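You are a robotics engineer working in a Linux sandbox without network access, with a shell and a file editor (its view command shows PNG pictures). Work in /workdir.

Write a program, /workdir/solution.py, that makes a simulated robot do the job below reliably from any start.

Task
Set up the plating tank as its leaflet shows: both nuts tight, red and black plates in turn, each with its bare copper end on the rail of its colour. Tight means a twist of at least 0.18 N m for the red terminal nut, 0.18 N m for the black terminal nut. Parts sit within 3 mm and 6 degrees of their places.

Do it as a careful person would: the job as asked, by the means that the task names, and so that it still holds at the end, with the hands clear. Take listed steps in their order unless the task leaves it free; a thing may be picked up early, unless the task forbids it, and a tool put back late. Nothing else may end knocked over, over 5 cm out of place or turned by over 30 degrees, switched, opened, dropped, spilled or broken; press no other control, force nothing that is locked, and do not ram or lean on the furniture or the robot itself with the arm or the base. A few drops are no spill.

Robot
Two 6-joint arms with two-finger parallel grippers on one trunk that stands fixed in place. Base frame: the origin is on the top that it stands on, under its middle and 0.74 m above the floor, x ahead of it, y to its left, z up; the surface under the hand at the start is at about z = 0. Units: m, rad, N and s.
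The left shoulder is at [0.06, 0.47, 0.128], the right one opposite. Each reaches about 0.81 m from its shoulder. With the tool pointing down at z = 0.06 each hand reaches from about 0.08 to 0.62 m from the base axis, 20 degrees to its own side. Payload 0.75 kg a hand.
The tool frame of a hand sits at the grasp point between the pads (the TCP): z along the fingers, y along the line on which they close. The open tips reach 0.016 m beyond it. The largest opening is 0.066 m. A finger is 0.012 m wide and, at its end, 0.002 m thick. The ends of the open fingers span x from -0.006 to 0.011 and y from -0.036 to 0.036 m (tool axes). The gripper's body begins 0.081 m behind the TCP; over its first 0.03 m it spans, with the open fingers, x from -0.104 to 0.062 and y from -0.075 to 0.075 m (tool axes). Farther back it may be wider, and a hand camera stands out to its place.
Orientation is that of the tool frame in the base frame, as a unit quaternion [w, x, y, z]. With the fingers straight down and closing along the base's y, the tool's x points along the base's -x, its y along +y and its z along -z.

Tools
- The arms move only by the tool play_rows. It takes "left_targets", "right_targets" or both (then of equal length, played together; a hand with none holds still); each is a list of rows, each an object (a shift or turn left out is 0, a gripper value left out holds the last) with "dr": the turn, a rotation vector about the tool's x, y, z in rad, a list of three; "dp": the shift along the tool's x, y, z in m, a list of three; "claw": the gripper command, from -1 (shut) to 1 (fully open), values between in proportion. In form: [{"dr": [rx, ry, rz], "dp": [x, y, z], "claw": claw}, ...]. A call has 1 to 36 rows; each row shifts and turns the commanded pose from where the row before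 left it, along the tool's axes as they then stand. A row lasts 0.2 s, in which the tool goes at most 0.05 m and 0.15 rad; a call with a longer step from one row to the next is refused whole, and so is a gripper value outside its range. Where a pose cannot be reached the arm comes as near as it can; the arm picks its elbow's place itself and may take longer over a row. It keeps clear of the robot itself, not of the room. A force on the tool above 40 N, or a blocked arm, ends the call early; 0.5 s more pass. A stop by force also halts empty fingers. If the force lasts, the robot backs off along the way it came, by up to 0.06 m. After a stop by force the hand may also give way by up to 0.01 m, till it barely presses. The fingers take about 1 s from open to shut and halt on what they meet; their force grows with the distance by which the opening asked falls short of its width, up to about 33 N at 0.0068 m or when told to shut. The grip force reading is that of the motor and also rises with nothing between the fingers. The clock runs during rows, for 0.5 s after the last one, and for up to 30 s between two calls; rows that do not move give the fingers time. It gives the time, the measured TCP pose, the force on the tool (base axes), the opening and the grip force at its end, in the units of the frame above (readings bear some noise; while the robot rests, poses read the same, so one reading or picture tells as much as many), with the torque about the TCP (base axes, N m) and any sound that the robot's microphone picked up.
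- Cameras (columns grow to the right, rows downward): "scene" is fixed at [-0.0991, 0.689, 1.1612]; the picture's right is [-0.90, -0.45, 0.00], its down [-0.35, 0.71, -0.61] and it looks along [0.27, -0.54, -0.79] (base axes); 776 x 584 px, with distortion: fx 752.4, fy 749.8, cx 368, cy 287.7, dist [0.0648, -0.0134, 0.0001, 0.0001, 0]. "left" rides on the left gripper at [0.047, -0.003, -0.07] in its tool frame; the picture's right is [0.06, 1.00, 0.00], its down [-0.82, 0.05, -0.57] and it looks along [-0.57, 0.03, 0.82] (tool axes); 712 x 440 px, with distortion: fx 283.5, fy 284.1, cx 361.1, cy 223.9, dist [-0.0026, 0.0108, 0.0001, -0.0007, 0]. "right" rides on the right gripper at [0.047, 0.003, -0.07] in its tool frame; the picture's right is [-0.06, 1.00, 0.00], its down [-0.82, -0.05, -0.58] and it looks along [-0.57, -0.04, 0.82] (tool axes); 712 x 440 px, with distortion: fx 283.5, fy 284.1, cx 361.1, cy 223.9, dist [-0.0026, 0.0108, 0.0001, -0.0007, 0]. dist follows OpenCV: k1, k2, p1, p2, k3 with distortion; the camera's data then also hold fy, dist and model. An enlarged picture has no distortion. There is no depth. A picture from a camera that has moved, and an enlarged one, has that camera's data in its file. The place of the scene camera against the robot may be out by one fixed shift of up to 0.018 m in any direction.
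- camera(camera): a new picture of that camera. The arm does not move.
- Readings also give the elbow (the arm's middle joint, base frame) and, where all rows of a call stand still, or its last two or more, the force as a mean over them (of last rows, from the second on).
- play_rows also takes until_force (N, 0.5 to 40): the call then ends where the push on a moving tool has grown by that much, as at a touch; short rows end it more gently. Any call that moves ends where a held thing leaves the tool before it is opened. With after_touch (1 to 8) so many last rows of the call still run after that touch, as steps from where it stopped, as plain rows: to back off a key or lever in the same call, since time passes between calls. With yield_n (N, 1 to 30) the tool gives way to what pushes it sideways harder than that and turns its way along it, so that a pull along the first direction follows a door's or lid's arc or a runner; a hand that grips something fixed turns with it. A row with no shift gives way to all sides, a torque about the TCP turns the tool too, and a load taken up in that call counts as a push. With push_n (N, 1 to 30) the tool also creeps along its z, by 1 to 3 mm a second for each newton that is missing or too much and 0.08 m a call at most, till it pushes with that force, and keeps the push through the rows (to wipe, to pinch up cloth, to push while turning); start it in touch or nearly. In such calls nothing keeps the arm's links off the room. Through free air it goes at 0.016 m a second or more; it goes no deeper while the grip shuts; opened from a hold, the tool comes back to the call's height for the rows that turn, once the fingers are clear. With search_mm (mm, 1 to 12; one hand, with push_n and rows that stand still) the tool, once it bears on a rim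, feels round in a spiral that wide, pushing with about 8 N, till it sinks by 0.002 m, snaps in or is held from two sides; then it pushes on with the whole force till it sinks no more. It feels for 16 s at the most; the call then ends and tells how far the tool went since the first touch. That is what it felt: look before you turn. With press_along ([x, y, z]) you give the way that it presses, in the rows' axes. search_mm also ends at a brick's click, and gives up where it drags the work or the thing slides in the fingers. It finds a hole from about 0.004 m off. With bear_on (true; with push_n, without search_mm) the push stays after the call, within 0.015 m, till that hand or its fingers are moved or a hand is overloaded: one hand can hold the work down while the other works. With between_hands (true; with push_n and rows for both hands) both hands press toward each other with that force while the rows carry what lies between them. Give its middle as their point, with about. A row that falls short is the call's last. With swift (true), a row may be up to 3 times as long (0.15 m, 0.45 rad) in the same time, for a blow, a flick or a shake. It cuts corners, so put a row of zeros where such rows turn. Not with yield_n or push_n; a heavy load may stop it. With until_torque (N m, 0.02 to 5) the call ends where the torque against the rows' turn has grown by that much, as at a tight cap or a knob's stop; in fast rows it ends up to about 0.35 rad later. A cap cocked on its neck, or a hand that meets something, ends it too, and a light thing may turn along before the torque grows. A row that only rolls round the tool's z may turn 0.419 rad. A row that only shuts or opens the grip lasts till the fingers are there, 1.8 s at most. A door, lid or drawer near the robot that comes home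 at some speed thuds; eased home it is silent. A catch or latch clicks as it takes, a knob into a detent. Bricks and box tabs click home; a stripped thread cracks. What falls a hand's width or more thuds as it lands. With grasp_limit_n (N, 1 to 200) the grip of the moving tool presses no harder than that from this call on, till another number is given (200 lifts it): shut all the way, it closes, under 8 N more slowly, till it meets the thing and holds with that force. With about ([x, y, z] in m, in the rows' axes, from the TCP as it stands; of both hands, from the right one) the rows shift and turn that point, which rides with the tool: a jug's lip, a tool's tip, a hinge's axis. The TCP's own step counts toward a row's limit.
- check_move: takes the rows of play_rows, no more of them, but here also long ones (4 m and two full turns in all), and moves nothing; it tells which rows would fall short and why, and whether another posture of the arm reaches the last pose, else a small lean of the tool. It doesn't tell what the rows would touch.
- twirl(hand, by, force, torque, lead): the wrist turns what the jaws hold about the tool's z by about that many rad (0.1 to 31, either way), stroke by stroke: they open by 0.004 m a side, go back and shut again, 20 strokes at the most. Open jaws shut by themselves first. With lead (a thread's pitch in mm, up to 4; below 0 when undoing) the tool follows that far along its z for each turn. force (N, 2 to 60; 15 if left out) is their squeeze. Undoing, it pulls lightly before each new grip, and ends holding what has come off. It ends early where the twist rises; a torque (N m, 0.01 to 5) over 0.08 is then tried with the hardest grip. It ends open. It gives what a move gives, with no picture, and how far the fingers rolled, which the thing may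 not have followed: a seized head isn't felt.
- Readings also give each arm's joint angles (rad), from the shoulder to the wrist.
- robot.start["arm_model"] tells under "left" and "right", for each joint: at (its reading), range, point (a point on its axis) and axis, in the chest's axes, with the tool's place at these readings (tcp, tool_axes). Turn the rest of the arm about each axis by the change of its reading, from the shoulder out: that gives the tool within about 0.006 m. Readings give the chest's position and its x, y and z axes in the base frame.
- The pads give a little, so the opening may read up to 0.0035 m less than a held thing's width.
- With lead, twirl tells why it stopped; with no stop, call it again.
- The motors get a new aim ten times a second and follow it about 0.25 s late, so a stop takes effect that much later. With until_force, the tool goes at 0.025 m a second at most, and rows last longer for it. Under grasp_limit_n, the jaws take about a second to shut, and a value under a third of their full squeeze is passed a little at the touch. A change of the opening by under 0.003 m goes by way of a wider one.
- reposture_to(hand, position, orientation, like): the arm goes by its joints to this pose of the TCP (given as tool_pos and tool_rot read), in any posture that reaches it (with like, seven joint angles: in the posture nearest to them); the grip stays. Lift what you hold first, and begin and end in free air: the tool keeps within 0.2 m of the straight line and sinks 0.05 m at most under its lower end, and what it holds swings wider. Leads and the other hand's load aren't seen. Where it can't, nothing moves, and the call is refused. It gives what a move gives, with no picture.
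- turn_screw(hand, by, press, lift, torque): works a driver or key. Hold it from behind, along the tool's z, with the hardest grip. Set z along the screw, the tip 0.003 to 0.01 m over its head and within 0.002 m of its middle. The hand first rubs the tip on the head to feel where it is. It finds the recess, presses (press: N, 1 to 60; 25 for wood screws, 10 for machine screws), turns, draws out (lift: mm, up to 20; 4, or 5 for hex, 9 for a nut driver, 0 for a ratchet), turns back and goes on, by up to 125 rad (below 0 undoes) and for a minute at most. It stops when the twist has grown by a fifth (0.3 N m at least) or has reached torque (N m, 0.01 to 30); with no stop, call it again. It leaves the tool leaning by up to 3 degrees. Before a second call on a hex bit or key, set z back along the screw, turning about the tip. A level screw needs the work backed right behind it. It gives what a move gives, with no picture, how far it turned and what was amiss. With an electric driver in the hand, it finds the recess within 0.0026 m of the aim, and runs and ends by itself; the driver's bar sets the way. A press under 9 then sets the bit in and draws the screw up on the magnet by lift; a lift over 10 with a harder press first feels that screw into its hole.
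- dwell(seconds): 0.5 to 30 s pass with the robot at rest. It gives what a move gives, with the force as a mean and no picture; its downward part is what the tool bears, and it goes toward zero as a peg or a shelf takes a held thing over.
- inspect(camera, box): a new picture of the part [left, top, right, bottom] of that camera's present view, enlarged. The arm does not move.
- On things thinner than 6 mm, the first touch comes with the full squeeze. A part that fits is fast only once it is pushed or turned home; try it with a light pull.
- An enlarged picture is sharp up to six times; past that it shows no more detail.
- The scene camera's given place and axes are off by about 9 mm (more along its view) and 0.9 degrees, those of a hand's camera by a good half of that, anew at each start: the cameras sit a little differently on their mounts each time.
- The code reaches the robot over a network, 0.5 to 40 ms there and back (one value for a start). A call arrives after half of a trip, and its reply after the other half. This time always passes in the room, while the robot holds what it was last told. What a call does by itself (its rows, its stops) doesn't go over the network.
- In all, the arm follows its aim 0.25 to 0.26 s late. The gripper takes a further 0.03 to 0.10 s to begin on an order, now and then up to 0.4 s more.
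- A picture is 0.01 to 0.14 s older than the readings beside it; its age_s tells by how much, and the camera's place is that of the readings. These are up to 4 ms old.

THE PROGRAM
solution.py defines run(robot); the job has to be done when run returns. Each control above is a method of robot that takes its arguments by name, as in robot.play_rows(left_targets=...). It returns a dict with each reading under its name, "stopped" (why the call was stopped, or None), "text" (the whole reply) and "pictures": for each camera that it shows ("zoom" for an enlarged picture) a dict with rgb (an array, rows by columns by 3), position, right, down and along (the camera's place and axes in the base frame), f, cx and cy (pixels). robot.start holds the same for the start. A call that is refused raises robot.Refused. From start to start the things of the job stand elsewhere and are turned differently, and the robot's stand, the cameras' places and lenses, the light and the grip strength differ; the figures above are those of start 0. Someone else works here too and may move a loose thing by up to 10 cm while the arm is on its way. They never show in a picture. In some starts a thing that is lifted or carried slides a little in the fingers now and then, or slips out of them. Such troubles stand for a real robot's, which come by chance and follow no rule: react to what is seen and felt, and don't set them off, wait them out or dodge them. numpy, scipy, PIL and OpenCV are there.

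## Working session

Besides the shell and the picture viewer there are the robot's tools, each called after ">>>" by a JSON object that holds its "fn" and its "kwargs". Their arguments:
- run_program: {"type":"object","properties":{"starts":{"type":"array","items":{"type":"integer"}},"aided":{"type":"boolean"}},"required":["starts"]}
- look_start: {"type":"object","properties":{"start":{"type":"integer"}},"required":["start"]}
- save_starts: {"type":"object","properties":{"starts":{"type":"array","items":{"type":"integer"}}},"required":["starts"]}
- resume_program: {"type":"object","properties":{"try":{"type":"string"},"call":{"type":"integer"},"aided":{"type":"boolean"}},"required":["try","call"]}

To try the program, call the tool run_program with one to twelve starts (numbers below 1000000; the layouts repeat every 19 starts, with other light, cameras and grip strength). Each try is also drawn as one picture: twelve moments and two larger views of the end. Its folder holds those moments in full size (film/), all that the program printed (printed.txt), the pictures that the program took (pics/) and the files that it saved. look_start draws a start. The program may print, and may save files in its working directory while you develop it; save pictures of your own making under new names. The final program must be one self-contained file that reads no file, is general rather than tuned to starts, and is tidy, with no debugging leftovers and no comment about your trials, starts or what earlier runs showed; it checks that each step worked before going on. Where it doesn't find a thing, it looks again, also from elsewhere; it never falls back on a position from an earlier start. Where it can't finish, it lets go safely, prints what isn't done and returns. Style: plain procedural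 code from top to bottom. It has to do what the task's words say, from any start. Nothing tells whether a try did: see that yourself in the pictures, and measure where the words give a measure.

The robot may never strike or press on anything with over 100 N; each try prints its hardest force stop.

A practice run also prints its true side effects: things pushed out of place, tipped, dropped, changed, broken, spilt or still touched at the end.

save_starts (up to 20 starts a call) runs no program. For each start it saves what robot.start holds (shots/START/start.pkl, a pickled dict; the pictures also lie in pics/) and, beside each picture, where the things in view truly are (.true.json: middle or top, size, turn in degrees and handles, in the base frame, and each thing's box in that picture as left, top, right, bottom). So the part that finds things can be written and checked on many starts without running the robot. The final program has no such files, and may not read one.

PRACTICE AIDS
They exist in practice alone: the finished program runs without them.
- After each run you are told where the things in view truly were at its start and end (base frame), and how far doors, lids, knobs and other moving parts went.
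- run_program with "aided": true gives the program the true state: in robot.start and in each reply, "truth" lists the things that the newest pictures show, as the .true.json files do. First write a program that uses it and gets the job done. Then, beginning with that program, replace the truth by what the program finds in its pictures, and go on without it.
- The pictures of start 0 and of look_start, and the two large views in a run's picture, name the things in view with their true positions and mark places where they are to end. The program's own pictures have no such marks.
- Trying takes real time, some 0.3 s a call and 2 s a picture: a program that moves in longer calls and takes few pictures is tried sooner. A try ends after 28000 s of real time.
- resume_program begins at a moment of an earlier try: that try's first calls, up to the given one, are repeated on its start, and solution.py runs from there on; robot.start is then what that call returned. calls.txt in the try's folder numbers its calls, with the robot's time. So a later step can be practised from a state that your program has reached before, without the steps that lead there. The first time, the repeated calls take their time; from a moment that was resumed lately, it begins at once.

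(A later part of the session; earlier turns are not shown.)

>>> {"fn": "run_program", "kwargs": {"starts": [179,180,173,175,181,182,184,186,187,172,183,189]}}

```text
start 179: the program ran to its end; ended at 1913 s after 1421 calls; force stops 0; side effects: none; picture: runs/029_start179/film.png
truly, at the start (base frame, m): plating tank middle [0.225, 0.013, 0.054], turned -9.0 degrees; air sparger middle [0.271, 0.266, 0.069], turned -2.0 degrees; red bus rail middle [0.344, 0.451, 0.007], turned -6.0 degrees; black bus rail middle [0.233, 0.341, 0.021], turned 5.0 degrees; anode plate middle [0.244, -0.187, 0.062], turned -78.0 degrees; cathode plate middle [0.271, -0.312, 0.062], turned -78.0 degrees; anode plate middle [0.251, -0.218, 0.062], turned -78.0 degrees; cathode plate middle [0.277, -0.343, 0.062], turned -78.0 degrees; anode plate middle [0.258, -0.25, 0.062], turned -78.0 degrees; cathode plate middle [0.284, -0.375, 0.062], turned -78.0 degrees; anode plate middle [0.264, -0.281, 0.062], turned -78.0 degrees; immersion heater middle [0.343, 0.191, 0.053], turned -92.0 degrees; stem thermometer middle [0.289, 0.193, 0.053], turned -92.0 degrees; reference probe middle [0.239, 0.195, 0.053], turned -92.0 degrees; red terminal nut middle [0.433, 0.348, 0.017], turned -134.0 degrees; black terminal nut middle [0.19, 0.164, 0.011], turned 66.0 degrees
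truly, at the end (base frame, m): plating tank middle [0.228, 0.019, 0.054], turned -7.0 degrees; air sparger middle [0.227, 0.018, 0.077], turned -7.0 degrees; red bus rail middle [0.234, 0.068, 0.103], turned 173.0 degrees; black bus rail middle [0.222, -0.031, 0.103], turned 173.0 degrees; anode plate middle [0.299, 0.01, 0.081], turned -7.0 degrees; cathode plate middle [0.276, 0.014, 0.081], turned 173.0 degrees; anode plate middle [0.252, 0.016, 0.081], turned -7.0 degrees; cathode plate middle [0.18, 0.026, 0.081], turned 173.0 degrees; anode plate middle [0.156, 0.025, 0.081], turned -7.0 degrees; cathode plate middle [0.228, 0.019, 0.081], turned 173.0 degrees; anode plate middle [0.204, 0.02, 0.081], turned -7.0 degrees; immersion heater middle [0.121, 0.031, 0.081], turned 74.0 degrees; stem thermometer middle [0.332, -0.012, 0.081], turned 169.0 degrees; reference probe middle [0.336, 0.024, 0.081], turned -47.0 degrees; red terminal nut middle [0.337, 0.056, 0.109], turned -142.0 degrees; black terminal nut middle [0.325, -0.043, 0.109], turned 80.0 degrees
Trouble: the sparger has slid in the fingers.
Trouble: the red plate 3 has slid in the fingers.
Trouble: the black plate 3 has slid in the fingers.
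Trouble: the heater does not show in the fingers as it should.
The tank is set up.

start 180: the program ran to its end; ended at 2027 s after 1396 calls; force stops 1, the hardest at 40 N; side effects: none; picture: runs/029_start180/film.png
truly, at the start (base frame, m): plating tank middle [0.362, 0.05, 0.054], turned 105.0 degrees; air sparger middle [0.319, 0.317, 0.069], turned 0.0 degrees; red bus rail middle [0.381, 0.492, 0.007], turned 11.0 degrees; black bus rail middle [0.388, 0.409, 0.023], turned 164.0 degrees; anode plate middle [0.239, -0.14, 0.062], turned -85.0 degrees; cathode plate middle [0.251, -0.268, 0.062], turned -85.0 degrees; anode plate middle [0.242, -0.172, 0.062], turned -85.0 degrees; cathode plate middle [0.254, -0.3, 0.062], turned -85.0 degrees; anode plate middle [0.245, -0.204, 0.062], turned -85.0 degrees; cathode plate middle [0.257, -0.331, 0.062], turned -85.0 degrees; anode plate middle [0.248, -0.236, 0.062], turned -85.0 degrees; immersion heater middle [0.395, 0.245, 0.053], turned -90.0 degrees; stem thermometer middle [0.34, 0.245, 0.053], turned -90.0 degrees; reference probe middle [0.29, 0.245, 0.053], turned -90.0 degrees; red terminal nut middle [0.492, 0.068, 0.009], turned 36.0 degrees; black terminal nut middle [0.213, 0.157, 0.009], turned 29.0 degrees
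truly, at the end (base frame, m): plating tank middle [0.361, 0.051, 0.054], turned 105.0 degrees; air sparger middle [0.362, 0.052, 0.077], turned 106.0 degrees; red bus rail middle [0.313, 0.039, 0.103], turned -74.0 degrees; black bus rail middle [0.409, 0.065, 0.103], turned -75.0 degrees; anode plate middle [0.381, -0.017, 0.081], turned 105.0 degrees; cathode plate middle [0.349, 0.099, 0.081], turned -75.0 degrees; anode plate middle [0.342, 0.121, 0.081], turned 105.0 degrees; cathode plate middle [0.375, 0.006, 0.081], turned -75.0 degrees; anode plate middle [0.367, 0.029, 0.081], turned 105.0 degrees; cathode plate middle [0.36, 0.052, 0.081], turned -74.0 degrees; anode plate middle [0.355, 0.075, 0.081], turned 105.0 degrees; immersion heater middle [0.39, -0.052, 0.081], turned -61.0 degrees; stem thermometer middle [0.35, 0.159, 0.081], turned 0.0 degrees; reference probe middle [0.316, 0.15, 0.081], turned -147.0 degrees; red terminal nut middle [0.286, 0.138, 0.109], turned 73.0 degrees; black terminal nut middle [0.382, 0.165, 0.109], turned 84.0 degrees
Trouble: a pose is out of the left arm's reach.
Trouble: the left arm was stopped (stopped in row 1 (left hand): the force on the tool passed its limit at 40 N (the readings are from after the stop); the commanded pose is now the measured one).
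Trouble: no arm can bring the red plate 4 to its place.
Trouble: the left arm was stopped (stopped in row 11 (left hand): the held thing left the tool; the commanded pose is now the measured one).
Trouble: the right arm was stopped (stopped in row 10 (right hand): the held thing left the tool; the commanded pose is now the measured one).
Trouble: the black plate 1 has slid in the fingers.
The tank is set up.

start 173: the program ran to its end; ended at 1615 s after 844 calls; force stops 0; side effects: none; picture: runs/029_start173/film.png
truly, at the start (base frame, m): plating tank middle [0.363, 0.009, 0.054], turned -14.0 degrees; air sparger middle [0.314, 0.302, 0.069], turned -1.0 degrees; red bus rail middle [0.305, 0.499, 0.007], turned 8.0 degrees; black bus rail middle [0.35, 0.372, 0.023], turned -1.0 degrees; anode plate middle [0.309, -0.141, 0.062], turned -94.0 degrees; cathode plate middle [0.299, -0.268, 0.062], turned -94.0 degrees; anode plate middle [0.306, -0.172, 0.062], turned -94.0 degrees; cathode plate middle [0.296, -0.3, 0.062], turned -94.0 degrees; anode plate middle [0.304, -0.204, 0.062], turned -94.0 degrees; cathode plate middle [0.294, -0.332, 0.062], turned -94.0 degrees; anode plate middle [0.301, -0.236, 0.062], turned -94.0 degrees; immersion heater middle [0.389, 0.229, 0.053], turned -91.0 degrees; stem thermometer middle [0.334, 0.23, 0.053], turned -91.0 degrees; reference probe middle [0.284, 0.23, 0.053], turned -91.0 degrees; red terminal nut middle [0.471, 0.333, 0.017], turned 71.0 degrees; black terminal nut middle [0.54, 0.335, 0.009], turned 145.0 degrees
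truly, at the end (base frame, m): plating tank middle [0.363, 0.015, 0.054], turned -11.0 degrees; air sparger middle [0.362, 0.015, 0.077], turned -11.0 degrees; red bus rail middle [0.373, 0.064, 0.103], turned 169.0 degrees; black bus rail middle [0.354, -0.034, 0.103], turned 169.0 degrees; anode plate middle [0.309, -0.141, 0.062], turned -94.0 degrees; cathode plate middle [0.299, -0.268, 0.062], turned -94.0 degrees; anode plate middle [0.306, -0.172, 0.062], turned -94.0 degrees; cathode plate middle [0.296, -0.3, 0.062], turned -94.0 degrees; anode plate middle [0.304, -0.204, 0.062], turned -94.0 degrees; cathode plate middle [0.294, -0.332, 0.062], turned -94.0 degrees; anode plate middle [0.301, -0.236, 0.062], turned -94.0 degrees; immersion heater middle [0.389, 0.229, 0.053], turned -91.0 degrees; stem thermometer middle [0.334, 0.23, 0.053], turned -91.0 degrees; reference probe middle [0.284, 0.23, 0.053], turned -91.0 degrees; red terminal nut middle [0.475, 0.044, 0.109], turned 40.0 degrees; black terminal nut middle [0.169, -0.119, 0.009], turned 15.0 degrees
Trouble: the red nut is off its stud.
Trouble: the red nut is off its stud.
Trouble: the red nut is off its stud.
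Trouble: the black nut does not go in.
Trouble: the black nut has slid in the fingers.
Trouble: the red nut is off its stud.
Trouble: the red nut is off its stud.
Not done: red plate 1, red plate 2, red plate 3, red plate 4, black plate 1, black plate 2, black plate 3, heater, probe, thermometer, red nut, black nut.

start 175: the program ran to its end; ended at 1777 s after 1262 calls; force stops 0; side effects: none; picture: runs/029_start175/film.png
truly, at the start (base frame, m): plating tank middle [0.328, 0.19, 0.054], turned 17.0 degrees; air sparger middle [0.31, 0.411, 0.069], turned 2.0 degrees; red bus rail middle [0.459, 0.508, 0.017], turned 176.0 degrees; black bus rail middle [0.287, 0.597, 0.007], turned -176.0 degrees; anode plate middle [0.27, -0.043, 0.062], turned -94.0 degrees; cathode plate middle [0.261, -0.17, 0.062], turned -94.0 degrees; anode plate middle [0.268, -0.075, 0.062], turned -94.0 degrees; cathode plate middle [0.259, -0.202, 0.062], turned -94.0 degrees; anode plate middle [0.266, -0.107, 0.062], turned -94.0 degrees; cathode plate middle [0.256, -0.234, 0.062], turned -94.0 degrees; anode plate middle [0.263, -0.139, 0.062], turned -94.0 degrees; immersion heater middle [0.389, 0.342, 0.053], turned -88.0 degrees; stem thermometer middle [0.334, 0.34, 0.053], turned -88.0 degrees; reference probe middle [0.284, 0.338, 0.053], turned -88.0 degrees; red terminal nut middle [0.227, 0.488, 0.017], turned -166.0 degrees; black terminal nut middle [0.542, 0.452, 0.009], turned 57.0 degrees
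truly, at the end (base frame, m): plating tank middle [0.328, 0.193, 0.054], turned 19.0 degrees; air sparger middle [0.328, 0.194, 0.077], turned 19.0 degrees; red bus rail middle [0.312, 0.24, 0.103], turned 19.0 degrees; black bus rail middle [0.344, 0.146, 0.103], turned -161.0 degrees; anode plate middle [0.306, 0.184, 0.081], turned 19.0 degrees; cathode plate middle [0.374, 0.208, 0.081], turned -161.0 degrees; anode plate middle [0.397, 0.216, 0.081], turned 19.0 degrees; cathode plate middle [0.283, 0.178, 0.081], turned -161.0 degrees; anode plate middle [0.26, 0.17, 0.081], turned 18.0 degrees; cathode plate middle [0.328, 0.193, 0.081], turned -161.0 degrees; anode plate middle [0.352, 0.2, 0.081], turned 19.0 degrees; immersion heater middle [0.227, 0.158, 0.081], turned 140.0 degrees; stem thermometer middle [0.436, 0.21, 0.081], turned 8.0 degrees; reference probe middle [0.424, 0.245, 0.081], turned -117.0 degrees; red terminal nut middle [0.41, 0.274, 0.109], turned -30.0 degrees; black terminal nut middle [0.443, 0.179, 0.109], turned -67.0 degrees
Trouble: the left arm was stopped (stopped in row 14 (left hand): the held thing left the tool; the commanded pose is now the measured one).
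The tank is set up.

start 181: the program ran to its end; ended at 1667 s after 1255 calls; force stops 0; side effects: none; picture: runs/029_start181/film.png
truly, at the start (base frame, m): plating tank middle [0.3, -0.058, 0.054], turned -160.0 degrees; air sparger middle [0.319, 0.217, 0.069], turned 0.0 degrees; red bus rail middle [0.392, 0.328, 0.023], turned 173.0 degrees; black bus rail middle [0.33, 0.391, 0.007], turned 176.0 degrees; anode plate middle [0.318, -0.244, 0.062], turned -89.0 degrees; cathode plate middle [0.32, -0.372, 0.062], turned -89.0 degrees; anode plate middle [0.318, -0.276, 0.062], turned -89.0 degrees; cathode plate middle [0.321, -0.404, 0.062], turned -89.0 degrees; anode plate middle [0.319, -0.308, 0.062], turned -89.0 degrees; cathode plate middle [0.321, -0.436, 0.062], turned -89.0 degrees; anode plate middle [0.319, -0.34, 0.062], turned -89.0 degrees; immersion heater middle [0.395, 0.145, 0.053], turned -90.0 degrees; stem thermometer middle [0.34, 0.145, 0.053], turned -90.0 degrees; reference probe middle [0.29, 0.145, 0.053], turned -90.0 degrees; red terminal nut middle [0.473, 0.038, 0.009], turned -89.0 degrees; black terminal nut middle [0.171, 0.103, 0.009], turned -15.0 degrees
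truly, at the end (base frame, m): plating tank middle [0.299, -0.059, 0.054], turned -161.0 degrees; air sparger middle [0.299, -0.059, 0.077], turned -161.0 degrees; red bus rail middle [0.315, -0.106, 0.103], turned 19.0 degrees; black bus rail middle [0.283, -0.012, 0.103], turned -161.0 degrees; anode plate middle [0.367, -0.034, 0.081], turned -161.0 degrees; cathode plate middle [0.344, -0.043, 0.081], turned 19.0 degrees; anode plate middle [0.322, -0.051, 0.081], turned -161.0 degrees; cathode plate middle [0.254, -0.074, 0.081], turned 19.0 degrees; anode plate middle [0.276, -0.067, 0.081], turned -161.0 degrees; cathode plate middle [0.299, -0.059, 0.081], turned 19.0 degrees; anode plate middle [0.232, -0.084, 0.081], turned -161.0 degrees; immersion heater middle [0.399, -0.024, 0.081], turned -148.0 degrees; stem thermometer middle [0.192, -0.078, 0.081], turned -146.0 degrees; reference probe middle [0.204, -0.111, 0.081], turned 131.0 degrees; red terminal nut middle [0.217, -0.14, 0.109], turned 16.0 degrees; black terminal nut middle [0.184, -0.046, 0.109], turned -139.0 degrees
Trouble: the red plate 2 has slid in the fingers.
The tank is set up.

start 182: the program ran to its end; ended at 2027 s after 1442 calls; force stops 0; side effects: none; picture: runs/029_start182/film.png
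truly, at the start (base frame, m): plating tank middle [0.244, 0.0, 0.054], turned -82.0 degrees; air sparger middle [0.265, 0.27, 0.069], turned -1.0 degrees; red bus rail middle [0.317, 0.484, 0.011], turned 81.0 degrees; black bus rail middle [0.431, 0.335, 0.017], turned 0.0 degrees; anode plate middle [0.272, -0.184, 0.062], turned -100.0 degrees; cathode plate middle [0.25, -0.31, 0.062], turned -100.0 degrees; anode plate middle [0.267, -0.216, 0.062], turned -100.0 degrees; cathode plate middle [0.245, -0.342, 0.062], turned -100.0 degrees; anode plate middle [0.261, -0.247, 0.062], turned -100.0 degrees; cathode plate middle [0.239, -0.373, 0.062], turned -100.0 degrees; anode plate middle [0.256, -0.279, 0.062], turned -100.0 degrees; immersion heater middle [0.339, 0.196, 0.053], turned -91.0 degrees; stem thermometer middle [0.285, 0.197, 0.053], turned -91.0 degrees; reference probe middle [0.235, 0.198, 0.053], turned -91.0 degrees; red terminal nut middle [0.462, 0.283, 0.013], turned 89.0 degrees; black terminal nut middle [0.391, -0.141, 0.009], turned -124.0 degrees
truly, at the end (base frame, m): plating tank middle [0.242, -0.002, 0.054], turned -83.0 degrees; air sparger middle [0.242, -0.001, 0.08], turned -83.0 degrees; red bus rail middle [0.292, 0.003, 0.103], turned -83.0 degrees; black bus rail middle [0.193, -0.008, 0.103], turned -83.0 degrees; anode plate middle [0.233, 0.069, 0.081], turned -83.0 degrees; cathode plate middle [0.237, 0.046, 0.081], turned 97.0 degrees; anode plate middle [0.24, 0.021, 0.081], turned -83.0 degrees; cathode plate middle [0.249, -0.05, 0.081], turned 97.0 degrees; anode plate middle [0.251, -0.074, 0.081], turned -83.0 degrees; cathode plate middle [0.242, -0.003, 0.081], turned 97.0 degrees; anode plate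 middle [0.244, -0.027, 0.081], turned -83.0 degrees; immersion heater middle [0.23, 0.104, 0.081], turned -1.0 degrees; stem thermometer middle [0.237, -0.111, 0.081], turned -16.0 degrees; reference probe middle [0.272, -0.106, 0.081], turned 170.0 degrees; red terminal nut middle [0.304, -0.099, 0.109], turned 65.0 degrees; black terminal nut middle [0.205, -0.111, 0.109], turned 73.0 degrees
Trouble: the red rail is not where it was.
Trouble: the right arm was stopped (stopped in row 10 (right hand): the held thing left the tool; the commanded pose is now the measured one).
Trouble: the black plate 2 has slid in the fingers.
The tank is set up.

start 184: the program ran to its end; ended at 1631 s after 1287 calls; force stops 0; side effects: none; picture: runs/029_start184/film.png
truly, at the start (base frame, m): plating tank middle [0.352, -0.048, 0.054], turned 163.0 degrees; air sparger middle [0.319, 0.217, 0.069], turned 0.0 degrees; red bus rail middle [0.304, 0.329, 0.023], turned -12.0 degrees; black bus rail middle [0.307, 0.413, 0.007], turned -165.0 degrees; anode plate middle [0.347, -0.24, 0.062], turned -120.0 degrees; cathode plate middle [0.283, -0.351, 0.062], turned -120.0 degrees; anode plate middle [0.331, -0.268, 0.062], turned -120.0 degrees; cathode plate middle [0.267, -0.379, 0.062], turned -120.0 degrees; anode plate middle [0.315, -0.296, 0.062], turned -120.0 degrees; cathode plate middle [0.251, -0.407, 0.062], turned -120.0 degrees; anode plate middle [0.299, -0.324, 0.062], turned -120.0 degrees; immersion heater middle [0.395, 0.145, 0.053], turned -90.0 degrees; stem thermometer middle [0.34, 0.145, 0.053], turned -90.0 degrees; reference probe middle [0.29, 0.145, 0.053], turned -90.0 degrees; red terminal nut middle [0.55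, 0.251, 0.009], turned 179.0 degrees; black terminal nut middle [0.465, 0.363, 0.009], turned 76.0 degrees
truly, at the end (base frame, m): plating tank middle [0.352, -0.049, 0.054], turned 164.0 degrees; air sparger middle [0.353, -0.05, 0.077], turned 164.0 degrees; red bus rail middle [0.338, -0.097, 0.103], turned 163.0 degrees; black bus rail middle [0.366, -0.001, 0.103], turned -16.0 degrees; anode plate middle [0.421, -0.069, 0.081], turned 164.0 degrees; cathode plate middle [0.398, -0.062, 0.081], turned -16.0 degrees; anode plate middle [0.33, -0.041, 0.081], turned 163.0 degrees; cathode plate middle [0.352, -0.049, 0.081], turned -17.0 degrees; anode plate middle [0.283, -0.028, 0.081], turned 163.0 degrees; cathode plate middle [0.306, -0.035, 0.081], turned -16.0 degrees; anode plate middle [0.376, -0.055, 0.081], turned 163.0 degrees; immersion heater middle [0.454, -0.079, 0.081], turned -180.0 degrees; stem thermometer middle [0.255, -0.001, 0.081], turned 162.0 degrees; reference probe middle [0.245, -0.036, 0.081], turned 117.0 degrees; red terminal nut middle [0.238, -0.067, 0.109], turned -124.0 degrees; black terminal nut middle [0.266, 0.029, 0.109], turned 110.0 degrees
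The tank is set up.

start 186: the program ran to its end; ended at 1759 s after 1316 calls; force stops 0; side effects: none; picture: runs/029_start186/film.png
truly, at the start (base frame, m): plating tank middle [0.314, 0.002, 0.054], turned -164.0 degrees; air sparger middle [0.233, 0.254, 0.069], turned -1.0 degrees; red bus rail middle [0.483, 0.345, 0.016], turned 16.0 degrees; black bus rail middle [0.334, 0.466, 0.007], turned -160.0 degrees; anode plate middle [0.381, -0.171, 0.062], turned -102.0 degrees; cathode plate middle [0.355, -0.296, 0.062], turned -102.0 degrees; anode plate middle [0.374, -0.202, 0.062], turned -102.0 degrees; cathode plate middle [0.348, -0.328, 0.062], turned -102.0 degrees; anode plate middle [0.368, -0.234, 0.062], turned -102.0 degrees; cathode plate middle [0.342, -0.359, 0.062], turned -102.0 degrees; anode plate middle [0.361, -0.265, 0.062], turned -102.0 degrees; immersion heater middle [0.392, 0.18, 0.053], turned -88.0 degrees; stem thermometer middle [0.337, 0.179, 0.053], turned -88.0 degrees; reference probe middle [0.287, 0.177, 0.053], turned -88.0 degrees; red terminal nut middle [0.513, 0.237, 0.009], turned 127.0 degrees; black terminal nut middle [0.486, 0.056, 0.009], turned -91.0 degrees
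truly, at the end (base frame, m): plating tank middle [0.312, 0.008, 0.054], turned -167.0 degrees; air sparger middle [0.313, 0.007, 0.077], turned -167.0 degrees; red bus rail middle [0.324, -0.042, 0.103], turned 13.0 degrees; black bus rail middle [0.301, 0.056, 0.103], turned 13.0 degrees; anode plate middle [0.336, 0.013, 0.081], turned -167.0 degrees; cathode plate middle [0.359, 0.018, 0.081], turned 13.0 degrees; anode plate middle [0.289, 0.004, 0.081], turned -167.0 degrees; cathode plate middle [0.266, -0.003, 0.081], turned 13.0 degrees; anode plate middle [0.382, 0.024, 0.081], turned -167.0 degrees; cathode plate middle [0.312, 0.007, 0.081], turned 13.0 degrees; anode plate middle [0.242, -0.009, 0.081], turned -167.0 degrees; immersion heater middle [0.417, 0.031, 0.081], turned 30.0 degrees; stem thermometer middle [0.204, 0.0, 0.081], turned 135.0 degrees; reference probe middle [0.213, -0.035, 0.081], turned -35.0 degrees; red terminal nut middle [0.222, -0.065, 0.109], turned 12.0 degrees; black terminal nut middle [0.2, 0.033, 0.109], turned -25.0 degrees
The tank is set up.

start 187: the program ran to its end; ended at 1604 s after 1175 calls; force stops 0; side effects: none; picture: runs/029_start187/film.png
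truly, at the start (base frame, m): plating tank middle [0.244, -0.101, 0.054], turned -167.0 degrees; air sparger middle [0.264, 0.213, 0.069], turned 0.0 degrees; red bus rail middle [0.358, 0.417, 0.007], turned 153.0 degrees; black bus rail middle [0.3, 0.283, 0.023], turned 0.0 degrees; anode plate middle [0.27, -0.234, 0.062], turned -88.0 degrees; cathode plate middle [0.274, -0.362, 0.062], turned -88.0 degrees; anode plate middle [0.271, -0.266, 0.062], turned -88.0 degrees; cathode plate middle [0.276, -0.394, 0.062], turned -88.0 degrees; anode plate middle [0.272, -0.298, 0.062], turned -88.0 degrees; cathode plate middle [0.277, -0.426, 0.062], turned -88.0 degrees; anode plate middle [0.273, -0.33, 0.062], turned -88.0 degrees; immersion heater middle [0.34, 0.14, 0.053], turned -90.0 degrees; stem thermometer middle [0.285, 0.141, 0.053], turned -90.0 degrees; reference probe middle [0.235, 0.141, 0.053], turned -90.0 degrees; red terminal nut middle [0.345, 0.068, 0.009], turned 78.0 degrees; black terminal nut middle [0.165, 0.023, 0.009], turned -93.0 degrees
truly, at the end (base frame, m): plating tank middle [0.243, -0.105, 0.054], turned -166.0 degrees; air sparger middle [0.244, -0.105, 0.077], turned -166.0 degrees; red bus rail middle [0.255, -0.153, 0.103], turned 14.0 degrees; black bus rail middle [0.231, -0.056, 0.103], turned -166.0 degrees; anode plate middle [0.313, -0.088, 0.081], turned -166.0 degrees; cathode plate middle [0.243, -0.104, 0.081], turned 14.0 degrees; anode plate middle [0.22, -0.11, 0.081], turned -166.0 degrees; cathode plate middle [0.197, -0.115, 0.081], turned 14.0 degrees; anode plate middle [0.173, -0.121, 0.081], turned -166.0 degrees; cathode plate middle [0.29, -0.093, 0.081], turned 14.0 degrees; anode plate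 middle [0.267, -0.098, 0.081], turned -166.0 degrees; immersion heater middle [0.346, -0.079, 0.081], turned -151.0 degrees; stem thermometer middle [0.134, -0.113, 0.081], turned -16.0 degrees; reference probe middle [0.143, -0.147, 0.081], turned 129.0 degrees; red terminal nut middle [0.154, -0.178, 0.109], turned 7.0 degrees; black terminal nut middle [0.13, -0.081, 0.109], turned -114.0 degrees
The tank is set up.

start 172: the program ran to its end; ended at 1974 s after 1407 calls; force stops 0; side effects: none; picture: runs/029_start172/film.png
truly, at the start (base frame, m): plating tank middle [0.339, -0.001, 0.054], turned 115.0 degrees; air sparger middle [0.269, 0.267, 0.069], turned 0.0 degrees; red bus rail middle [0.377, 0.441, 0.007], turned -164.0 degrees; black bus rail middle [0.305, 0.337, 0.023], turned 0.0 degrees; anode plate middle [0.275, -0.188, 0.062], turned -96.0 degrees; cathode plate middle [0.262, -0.316, 0.062], turned -96.0 degrees; anode plate middle [0.272, -0.22, 0.062], turned -96.0 degrees; cathode plate middle [0.259, -0.348, 0.062], turned -96.0 degrees; anode plate middle [0.269, -0.252, 0.062], turned -96.0 degrees; cathode plate middle [0.256, -0.379, 0.062], turned -96.0 degrees; anode plate middle [0.265, -0.284, 0.062], turned -96.0 degrees; immersion heater middle [0.345, 0.195, 0.053], turned -90.0 degrees; stem thermometer middle [0.29, 0.195, 0.053], turned -90.0 degrees; reference probe middle [0.24, 0.195, 0.053], turned -90.0 degrees; red terminal nut middle [0.223, 0.396, 0.017], turned 147.0 degrees; black terminal nut middle [0.484, 0.358, 0.009], turned 95.0 degrees
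truly, at the end (base frame, m): plating tank middle [0.339, 0.0, 0.054], turned 115.0 degrees; air sparger middle [0.339, -0.001, 0.077], turned 115.0 degrees; red bus rail middle [0.294, -0.021, 0.103], turned -65.0 degrees; black bus rail middle [0.385, 0.021, 0.103], turned 115.0 degrees; anode plate middle [0.37, -0.065, 0.081], turned 115.0 degrees; cathode plate middle [0.319, 0.044, 0.081], turned -65.0 degrees; anode plate middle [0.31, 0.066, 0.081], turned 115.0 degrees; cathode plate middle [0.34, 0.0, 0.081], turned -65.0 degrees; anode plate middle [0.33, 0.022, 0.081], turned 115.0 degrees; cathode plate middle [0.359, -0.043, 0.081], turned -65.0 degrees; anode plate middle [0.35, -0.021, 0.081], turned 115.0 degrees; immersion heater middle [0.385, -0.097, 0.081], turned 0.0 degrees; stem thermometer middle [0.311, 0.105, 0.081], turned 12.0 degrees; reference probe middle [0.278, 0.089, 0.081], turned 20.0 degrees; red terminal nut middle [0.25, 0.074, 0.109], turned -95.0 degrees; black terminal nut middle [0.341, 0.116, 0.109], turned -11.0 degrees
Trouble: the sparger has slid in the fingers.
Trouble: the sparger has slid in the fingers.
Trouble: the sparger has slid in the fingers.
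Trouble: the red plate 2 has slid in the fingers.
Trouble: the black plate 3 has slid in the fingers.
The tank is set up.

start 183: the program ran to its end; ended at 1756 s after 1261 calls; force stops 0; side effects: none; picture: runs/029_start183/film.png
truly, at the start (base frame, m): plating tank middle [0.264, -0.03, 0.054], turned -91.0 degrees; air sparger middle [0.269, 0.217, 0.069], turned 0.0 degrees; red bus rail middle [0.268, 0.413, 0.012], turned -116.0 degrees; black bus rail middle [0.305, 0.287, 0.023], turned 0.0 degrees; anode plate middle [0.311, -0.245, 0.062], turned -97.0 degrees; cathode plate middle [0.296, -0.372, 0.062], turned -97.0 degrees; anode plate middle [0.307, -0.277, 0.062], turned -97.0 degrees; cathode plate middle [0.292, -0.404, 0.062], turned -97.0 degrees; anode plate middle [0.303, -0.308, 0.062], turned -97.0 degrees; cathode plate middle [0.288, -0.436, 0.062], turned -97.0 degrees; anode plate middle [0.299, -0.34, 0.062], turned -97.0 degrees; immersion heater middle [0.345, 0.145, 0.053], turned -90.0 degrees; stem thermometer middle [0.29, 0.145, 0.053], turned -90.0 degrees; reference probe middle [0.24, 0.145, 0.053], turned -90.0 degrees; red terminal nut middle [0.469, 0.274, 0.009], turned -125.0 degrees; black terminal nut middle [0.146, -0.02, 0.009], turned -13.0 degrees
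truly, at the end (base frame, m): plating tank middle [0.264, -0.03, 0.054], turned -92.0 degrees; air sparger middle [0.264, -0.03, 0.077], turned -91.0 degrees; red bus rail middle [0.314, -0.032, 0.103], turned -92.0 degrees; black bus rail middle [0.214, -0.029, 0.103], turned 88.0 degrees; anode plate middle [0.266, 0.041, 0.081], turned -92.0 degrees; cathode plate middle [0.265, -0.031, 0.081], turned 88.0 degrees; anode plate middle [0.266, -0.007, 0.081], turned -92.0 degrees; cathode plate middle [0.266, 0.017, 0.081], turned 88.0 degrees; anode plate middle [0.262, -0.103, 0.081], turned -92.0 degrees; cathode plate middle [0.264, -0.078, 0.081], turned 88.0 degrees; anode plate middle [0.263, -0.054, 0.081], turned -92.0 degrees; immersion heater middle [0.267, 0.077, 0.081], turned -15.0 degrees; stem thermometer middle [0.243, -0.137, 0.081], turned -61.0 degrees; reference probe middle [0.278, -0.138, 0.081], turned -157.0 degrees; red terminal nut middle [0.311, -0.136, 0.109], turned -162.0 degrees; black terminal nut middle [0.211, -0.133, 0.109], turned 148.0 degrees
Trouble: the right arm was stopped (stopped in row 9 (right hand): the held thing left the tool; the commanded pose is now the measured one).
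The tank is set up.

start 189: the program ran to its end; ended at 532 s after 169 calls; force stops 0; side effects: none; picture: runs/029_start189/film.png
truly, at the start (base frame, m): plating tank middle [0.294, -0.12, 0.054], turned 178.0 degrees; air sparger middle [0.314, 0.173, 0.069], turned -1.0 degrees; red bus rail middle [0.351, 0.289, 0.023], turned -1.0 degrees; black bus rail middle [0.284, -0.021, 0.007], turned 2.0 degrees; anode plate middle [0.259, -0.313, 0.062], turned -55.0 degrees; cathode plate middle [0.332, -0.418, 0.062], turned -55.0 degrees; anode plate middle [0.277, -0.339, 0.062], turned -55.0 degrees; cathode plate middle [0.35, -0.444, 0.062], turned -55.0 degrees; anode plate middle [0.296, -0.365, 0.062], turned -55.0 degrees; cathode plate middle [0.369, -0.47, 0.062], turned -55.0 degrees; anode plate middle [0.314, -0.391, 0.062], turned -55.0 degrees; immersion heater middle [0.389, 0.101, 0.053], turned -91.0 degrees; stem thermometer middle [0.334, 0.101, 0.053], turned -91.0 degrees; reference probe middle [0.284, 0.102, 0.053], turned -91.0 degrees; red terminal nut middle [0.514, 0.158, 0.009], turned -173.0 degrees; black terminal nut middle [0.453, 0.145, 0.017], turned -167.0 degrees
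truly, at the end (base frame, m): plating tank middle [0.294, -0.12, 0.054], turned 178.0 degrees; air sparger middle [0.219, 0.146, 0.027], turned 52.0 degrees; red bus rail middle [0.351, 0.289, 0.023], turned -1.0 degrees; black bus rail middle [0.284, -0.021, 0.007], turned 2.0 degrees; anode plate middle [0.259, -0.313, 0.062], turned -55.0 degrees; cathode plate middle [0.332, -0.418, 0.062], turned -55.0 degrees; anode plate middle [0.277, -0.339, 0.062], turned -55.0 degrees; cathode plate middle [0.35, -0.444, 0.062], turned -55.0 degrees; anode plate middle [0.296, -0.365, 0.062], turned -55.0 degrees; cathode plate middle [0.369, -0.47, 0.062], turned -55.0 degrees; anode plate middle [0.314, -0.391, 0.062], turned -55.0 degrees; immersion heater middle [0.389, 0.101, 0.053], turned -91.0 degrees; stem thermometer middle [0.334, 0.101, 0.053], turned -91.0 degrees; reference probe middle [0.284, 0.102, 0.053], turned -91.0 degrees; red terminal nut middle [0.514, 0.158, 0.009], turned -173.0 degrees; black terminal nut middle [0.453, 0.145, 0.017], turned -167.0 degrees
Trouble: the right arm was stopped (stopped in row 30 (right hand): the held thing left the tool; the commanded pose is now the measured one).
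The sparger is not to be seen.
The sparger is not to be seen.
The sparger is not to be seen.
Not done: red plate 1, red plate 2, red plate 3, red plate 4, black plate 1, black plate 2, black plate 3, sparger, red rail, black rail, heater, probe, thermometer, red nut, black nut.
```

```bash
cd /workdir && cat src/a_head.py src/b_shapes.py src/c_kin.py
```

```text
"""Sets up the plating tank as its leaflet shows.

The parts are found with the two hand cameras by fitting solid models to the edges in the pictures. One Kalman
filter holds the parts' poses together with the errors of the arms and the camera mounts, so every look also
calibrates the robot. Each part is then picked, looked at in the fingers, lowered into its place and checked.
"""
from types import SimpleNamespace as Record

import cv2
import numpy as np
from numpy.linalg import inv, norm
from scipy.optimize import linear_sum_assignment
from scipy.spatial import ConvexHull
from scipy.spatial.transform import Rotation

MM = 0.001
DEG = np.pi / 180
UP = np.array([0.0, 0.0, 1.0])

world = Record()


class Trouble(Exception):
    """A step did not go as planned."""


def changed(record, **fields):
    return Record(**{**vars(record), **fields})


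# ---------------------------------------------------------------- geometry

def pose(position=(0, 0, 0), rotation=np.eye(3)):
    matrix = np.eye(4)
    matrix[:3, :3] = rotation
    matrix[:3, 3] = position
    return matrix


def rot_x(angle):
    c, s = np.cos(angle), np.sin(angle)
    return np.array([[1, 0, 0], [0, c, -s], [0, s, c]])


def rot_y(angle):
    c, s = np.cos(angle), np.sin(angle)
    return np.array([[c, 0, s], [0, 1, 0], [-s, 0, c]])


def rot_z(angle):
    c, s = np.cos(angle), np.sin(angle)
    return np.array([[c, -s, 0], [s, c, 0], [0, 0, 1]])


def skew(v):
    return np.array([[0, -v[2], v[1]], [v[2], 0, -v[0]], [-v[1], v[0], 0]])


def twist(x):
    """The pose of a shift x[:3] and a rotation vector x[3:]."""
    return pose(x[:3], cv2.Rodrigues(np.array(x[3:], float))[0])


def between(a, b):
    """The shift and rotation vector that lead from pose a to pose b, in a's axes."""
    step = inv(a) @ b
    r = step[:3, :3]
    axis = np.array([r[2, 1] - r[1, 2], r[0, 2] - r[2, 0], r[1, 0] - r[0, 1]]) / 2
    angle = np.arctan2(norm(axis), (np.trace(r) - 1) / 2)
    return np.r_[step[:3, 3], axis / np.sinc(angle / np.pi) if angle < 3 else cv2.Rodrigues(r)[0][:, 0]]


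def adjoint(matrix):
    """Carries a small shift and turn from a pose's own axes into its parent's."""
    r = matrix[:3, :3]
    return np.block([[r, skew(matrix[:3, 3]) @ r], [np.zeros((3, 3)), r]])


def apply(matrix, points):
    return np.asarray(points) @ matrix[:3, :3].T + matrix[:3, 3]


def raised(matrix, height):
    return pose(UP * height) @ matrix


def tilt_of(matrix):
    return np.arccos(np.clip(matrix[2, 2], -1, 1))


def spread(shift_mm, turn_deg):
    """The covariance of a pose from its standard deviations."""
    return np.diag(np.r_[np.ones(3) * shift_mm * MM, np.ones(3) * turn_deg * DEG] ** 2)


# ---------------------------------------------------------------- shapes (mm)

# Mean and width of log(red / green), log(green / blue) and log brightness of each surface.
TONES = {
    'red': (1.0, 0.19, 5.05, 0.2, 0.14, 0.5),
    'copper': (0.53, 0.58, 4.95, 0.13, 0.17, 0.55),
    'orange': (0.65, 0.97, 5.3, 0.13, 0.25, 0.4),
    'yellow': (0.2, 1.45, 5.3, 0.12, 0.4, 0.4),
    'green': (-0.68, 0.52, 4.75, 0.22, 0.14, 0.45),
    'blue': (-0.34, -0.42, 4.8, 0.15, 0.1, 0.45),
    'black': (0.06, 0.11, 3.95, 0.085, 0.09, 0.5),
    'grey': (0.03, 0.08, 4.65, 0.08, 0.08, 0.33),
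    'white': (0.05, 0.12, 5.35, 0.08, 0.11, 0.33),
    'steel': (0, 0, 4.8, 0.2, 0.2, 1.2),
    'dot': (0, 0, 4.5, 9, 9, 9),
    'pit': (0, 0, 4.5, 9, 9, 9),
    'hole': (0, 0, 4.5, 9, 9, 9),
    'blind': (0, 0, 4.5, 9, 9, 9),
}
COLOUR = {name: index for index, name in enumerate(TONES)}
TONE_TABLE = np.array(list(TONES.values()), 'f4')


def box(x0, x1, y0, y1, z0, z1):
    return [(x, y, z) for x in (x0, x1) for y in (y0, y1) for z in (z0, z1)]


def ring(radius, z, count, x=0, y=0):
    return [(x + radius * np.cos(a), y + radius * np.sin(a), z) for a in np.arange(count) * 2 * np.pi / count]


def lathe(x, y, profile, count=20):
    return [point for radius, z in profile for point in ring(radius, z, count, x, y)]


def hole(x, y, radius, z, look='hole'):
    return look, lathe(x, y, [(radius, z - 0.05), (radius, z + 0.05)], 20 if radius > 2 else 6)


def make_shape(solids, marks=(), step=3):
    """A model of convex solids, each (colour, corners), with points along their edges.

    The marks, each (colour, points, wanted), say where a picture should and should not show a colour.
    """
    shape, rows = Record(solids=[], source=solids), []
    for index, (colour, corners) in enumerate(solids):
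        corners = np.array(corners, float) * MM
        hull = ConvexHull(corners)
        normals = hull.equations[:, :3]
        shape.solids.append(Record(colour=COLOUR[colour], corners=corners,
                                   planes=np.unique(hull.equations.round(6), axis=0)))
        for face, triangle in enumerate(hull.simplices):
            for corner, other in enumerate(hull.neighbors[face]):
                a, b = corners[np.delete(triangle, corner)]
                length = norm(b - a)
                if other > face and normals[face] @ normals[other] < 0.99999 and length > 0.4 * MM:
                    count = max(1, round(length / MM / step))
                    rows += [[*(a + (b - a) * (k + 0.5) / count), *(b - a) / length, *normals[face], *normals[other],
                              length / count, index, COLOUR[colour]] for k in range(count)]
    rows = np.array(rows)
    shape.points, shape.along, shape.side_a, shape.side_b = np.split(rows[:, :12], 4, axis=1)
    shape.length, shape.solid, shape.colour = rows[:, 12], rows[:, 13].astype(int), rows[:, 14].astype(int)
    shape.corners = np.vstack([solid.corners for solid in shape.solids])
    shape.middles = np.array([solid.corners.mean(0) for solid in shape.solids])[shape.solid]
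    shape.marks = [(COLOUR[colour], np.array(points, 'f4') * MM, wanted) for colour, points, wanted in marks]
    return shape


def tank_shape(parts=()):
    """Origin: the middle of the rim's top; +x: the end with two holes and the nuts; +y: the red side."""
    solids = [hole(-107, 0, 7.7, 0), hole(107, 18, 5.7, 0), hole(107, -18, 3.7, 0),
              ('white', box(-130, 130, -62, 62, -95.5, -81.5))]
    solids += [('blind' if colour == 'grey' else colour, apply(part.pose, np.array(corners) * MM) / MM)
               for part in parts for colour, corners in part.shape.source if colour != 'dot']
    for s, colour in ((1, 'red'), (-1, 'black')):
        solids += [('grey', box(-124, 124, s * 40, s * 60, -7, 0)), ('grey', box(s * 96, s * 124, -40, 40, -15.6, 0)),
                   (colour, box(-90, 90, s * 45.3, s * 60.3, -0.05, 0.1)), (colour, box(-90, 90, s * 60.1, s * 60.3, -7.1, 0))]
        solids += [('steel', lathe(x, s * 50, [(3, 0), (3, 7.2), (1.75, 12.4)], 12)) for x in (-104, 104)]
    xs = (12, -81, -60, -36, -12, 36, 60, 81)
    marks = [('red', [(x, 53, 0) for x in xs], True), ('black', [(x, -53, 0) for x in xs], True),
             ('red', [(-97, 56, 0), (97, 56, 0)], False), ('red', [(x, y, 0) for x in xs[1::2] for y in (40, 66)], False)]
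    return make_shape(solids, marks)


def sparger_shape():
    """Origin: the middle of the pipe ring's underside; the riser stands at -x."""
    solids = [('grey', lathe(-88, 0, [(5, 8), (5, 95.2)], 16)), ('blue', lathe(-88, 0, [(7, 95.2), (7, 120), (5.6, 122)]))]
    for s in (1, -1):
        solids += [('grey', [(z, x, y) for x, y, z in lathe(s * 32, 5, [(5, -92), (5, 92)], 16)]),
                   ('grey', [(x, z, y) for x, y, z in lathe(s * 88, 5, [(5, -36), (5, 36)], 16)])]
        solids += [hole(x, s * 32, 1.2, 10, 'dot') for x in range(-72, 73, 16)]
    xs = (-70, -35, 0, 35, 70)
    marks = [('blue', [(-88, 0, 117), (-88, 0, 102)], True),
             ('grey', [(x, y, 5) for x in xs for y in (-32, 32)] + [(88, -15, 5), (88, 15, 5)], True),
             ('grey', [(x, y, 5) for x in xs[1:] for y in (-46, -18, 18, 46)], False)]
    return make_shape(solids, marks)


def rail_shape(colour):
    """Origin: the middle of the underside; x along the rail."""
    solids = [('copper', box(-113.8, 113.8, -6.75, 6.75, 0, 5)), hole(-104, 0, 3.75, 5), hole(104, 0, 3.75, 5)]
    for s in (1, -1):
        for x in (0, 24, 48, 72):
            profile = [(x + 4.6, 5), (x + 4.6, 10), (x + 6.75, 13)]
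            profile += [(x + 19.4, 5), (x + 19.4, 10), (x + 17.25, 13)] if x < 72 else [(85.9, 5), (84.6, 13)]
            solids.append((colour, [(s * x, y, z) for x, z in profile for y in (-6.8, 6.8)]))
    marks = [(colour, [(x, 0, 10) for x in (12, -12, 36, -36, 60, -60, 81, -81)], True),
             ('copper', [(x, 0, 4) for x in (0, 24, -24, 48, -48, 72, -72)], True),
             ('copper', [(x, 0, 4) for x in (-110.5, -95, 95, 110.5)], True),
             ('copper', [(-120, 0, 4), (120, 0, 4)], False)]
    return make_shape(solids, marks)


def nut_shape(colour):
    """Origin: the middle of the boss's underside."""
    solids = [(colour, lathe(0, 0, [(11.8, 6), (12.8, 7), (12.8, 15.8), (11.8, 16.8)], 24)),
              (colour, lathe(0, 0, [(6.8, 0), (6.8, 6)])), hole(0, 0, 3.3, 16.8, 'pit'), hole(0, 0, 3.3, 0, 'pit')]
    marks = [(colour, [(7, 0, 11.5)] + ring(10, 11.5, 12)[k::3] + ring(6.5, 11.5, 6)[k::3], True) for k in range(3)]
    return make_shape(solids, marks + [(colour, ring(19, 11.5, 8), False)])


def plate_shape(colour):
    """Origin: the middle of the bar's underside; +x: the bare copper end."""
    tab = box(-15.8, 15.8, -3.05, 3.05, 7.1, 26.5) + box(-14.9, 14.9, -3.95, 3.95, 7.1, 26.5)
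    solids = [('copper', box(-30.5, 62, -3.85, 3.85, 0, 7.1)), ('white', box(-62, -30.5, -3.85, 3.85, 0, 7.1)),
              (colour, tab + box(-14, 14, -2.15, 2.15, 7.1, 27.4)),
              ('steel', box(-38, 38, -1.1, 1.1, -63, 0) + box(-34, 34, -1.1, 1.1, -69, 0))]
    marks = [(colour, [(x, 0, 22) for x in (0, -12, 12)], True), ('copper', [(x, 0, 4) for x in (28, 43, 58)], True),
             ('white', [(x, 0, 4) for x in (-36, -47, -58)], True), ('copper', [(68, 0, 4), (-36, 0, 4)], False)]
    return make_shape(solids, marks)


def probe_shape(colour, cap, stem):
    """Origin: the tip."""
    solids = [(colour, lathe(0, 0, [(cap, 60), (cap, 87.7), (cap - 1.5, 90)])),
              ('steel', lathe(0, 0, [(stem - 1.35, 0), (stem, 2), (stem, 60)], 16))]
    marks = [(colour, [(0, 0, 86), (0, 0, 65)] + ring(cap - 3, 76, 4), True), (colour, ring(cap + 9, 76, 6), False)]
    return make_shape(solids, marks)


def leaflet_shape():
    """Origin: the middle of the lower edge; z up the board, which faces -x."""
    paper = [(0, y, 4) for y in (0, -180, -90, 90, 180)] + [(0, y, z) for y in (190, 75, -66, -204) for z in (50, 130)]
    drawings = [(0, y, z) for y in (-85, -135, -185) for z in (28, 66)] + [(0, y, 62) for y in (-25, 0, 25)]
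    beside = [(-10, y, -10) for y in (0, -180, -90, 90, 180)] + [(0, y, z) for y in (-225, 225) for z in (20, 70)]
    return make_shape([('white', box(0, 1, -210, 210, 0, 300))],
                      [('white', paper, True), ('white', drawings, False), ('white', beside, False)], step=6)


def finger_solids(opening, tip=(-1.6, 8.4)):
    """The fingers in the tool frame at an opening in mm, each as its wedge and the bulge behind it."""
    wedge = box(*tip, 0, 1.75, 15.9, 15.9) + box(-18.8, 17.8, 4.8, 22.5, -31.6, -31.6)
    bulge = [(x, y, z) for x, z in ((17, -29.5), (24, -37), (28, -48), (24, -57), (-20, -30), (-32, -52), (-25, -77),
                                    (15, -77)) for y in (3, 42)]
    return [(colour, [(x, s * (y + opening / 2), z) for x, y, z in part])
            for s in (1, -1) for colour, part in (('black', wedge), ('blind', bulge))]


# ---------------------------------------------------------------- arm kinematics

LOWEST = np.array([-2.0, -1.2, 0.30, -2.2, 0.25, -3.0])
HIGHEST = np.array([2.0, 1.2, 2.9, 2.2, 2.15, 3.0])
UPPER_ARM = np.array([0.0595, 0, 0.3])
FOREARM = 0.3
HAND = 0.1998


def chain(arm, q):
    """The nominal tool pose at joint angles q, and its motion (shift at the origin, turn) for each joint."""
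    s = -arm.side
    waist = rot_z(s * q[0])
    upper = waist @ rot_y(q[1])
    elbow = arm.shoulder + upper @ UPPER_ARM
    fore = upper @ rot_y(q[2]) @ rot_z(s * q[3])
    wrist = elbow + fore[:, 2] * FOREARM
    hand = fore @ rot_y(q[4]) @ rot_z(s * q[5])
    axes = np.array([s * UP, waist[:, 1], waist[:, 1], s * fore[:, 2], fore[:, 1], s * hand[:, 2]])
    points = np.array([arm.shoulder, arm.shoulder, elbow, wrist, wrist, wrist])
    return pose(wrist + hand[:, 2] * HAND, hand), np.c_[np.cross(points, axes), axes].T


def nominal_joints(arm, tool):
    """The joint angles of a nominal tool pose, or None beyond the arm's length."""
    s = -arm.side
    wrist = tool[:3, 3] - HAND * tool[:3, 2] - arm.shoulder
    upper, crook = norm(UPPER_ARM), np.arctan2(UPPER_ARM[0], UPPER_ARM[2])
    cosine = (wrist @ wrist - upper ** 2 - FOREARM ** 2) / (2 * upper * FOREARM)
    if abs(cosine) > 1:
        return None
    waist, bend = np.arctan2(wrist[1], wrist[0]), np.arccos(cosine)
    pitch = np.arctan2(norm(wrist[:2]), wrist[2]) - np.arctan2(FOREARM * np.sin(bend), upper + FOREARM * cosine)
    w = (rot_z(waist) @ rot_y(pitch + bend)).T @ tool[:3, :3]
    return np.array([s * waist, pitch - crook, bend + crook, s * np.arctan2(w[1, 2], w[0, 2]),
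                     np.arccos(np.clip(w[2, 2], -1, 1)), s * np.arctan2(w[2, 1], -w[2, 0])])


def tool_pose(arm, q=None):
    """Where the tool truly is at the joint readings q (by default the present ones)."""
    return arm.base @ chain(arm, (arm.q if q is None else q) + arm.offset)[0]


def joints(arm, tool, margin=0.0):
    """The joint readings at which the tool truly has this pose, or None if it is out of reach."""
    q = nominal_joints(arm, inv(arm.base) @ tool)
    if q is None:
        return None
    q = q - arm.offset
    return q if (q > LOWEST + margin).all() and (q < HIGHEST - margin).all() else None


def pointing(yaw, lean=0.0):
    """Fingers down, with the camera on the side of the yaw and the tips leaning toward that side."""
    return rot_z(yaw) @ rot_y(-lean) @ np.diag([1.0, -1.0, -1.0])
```

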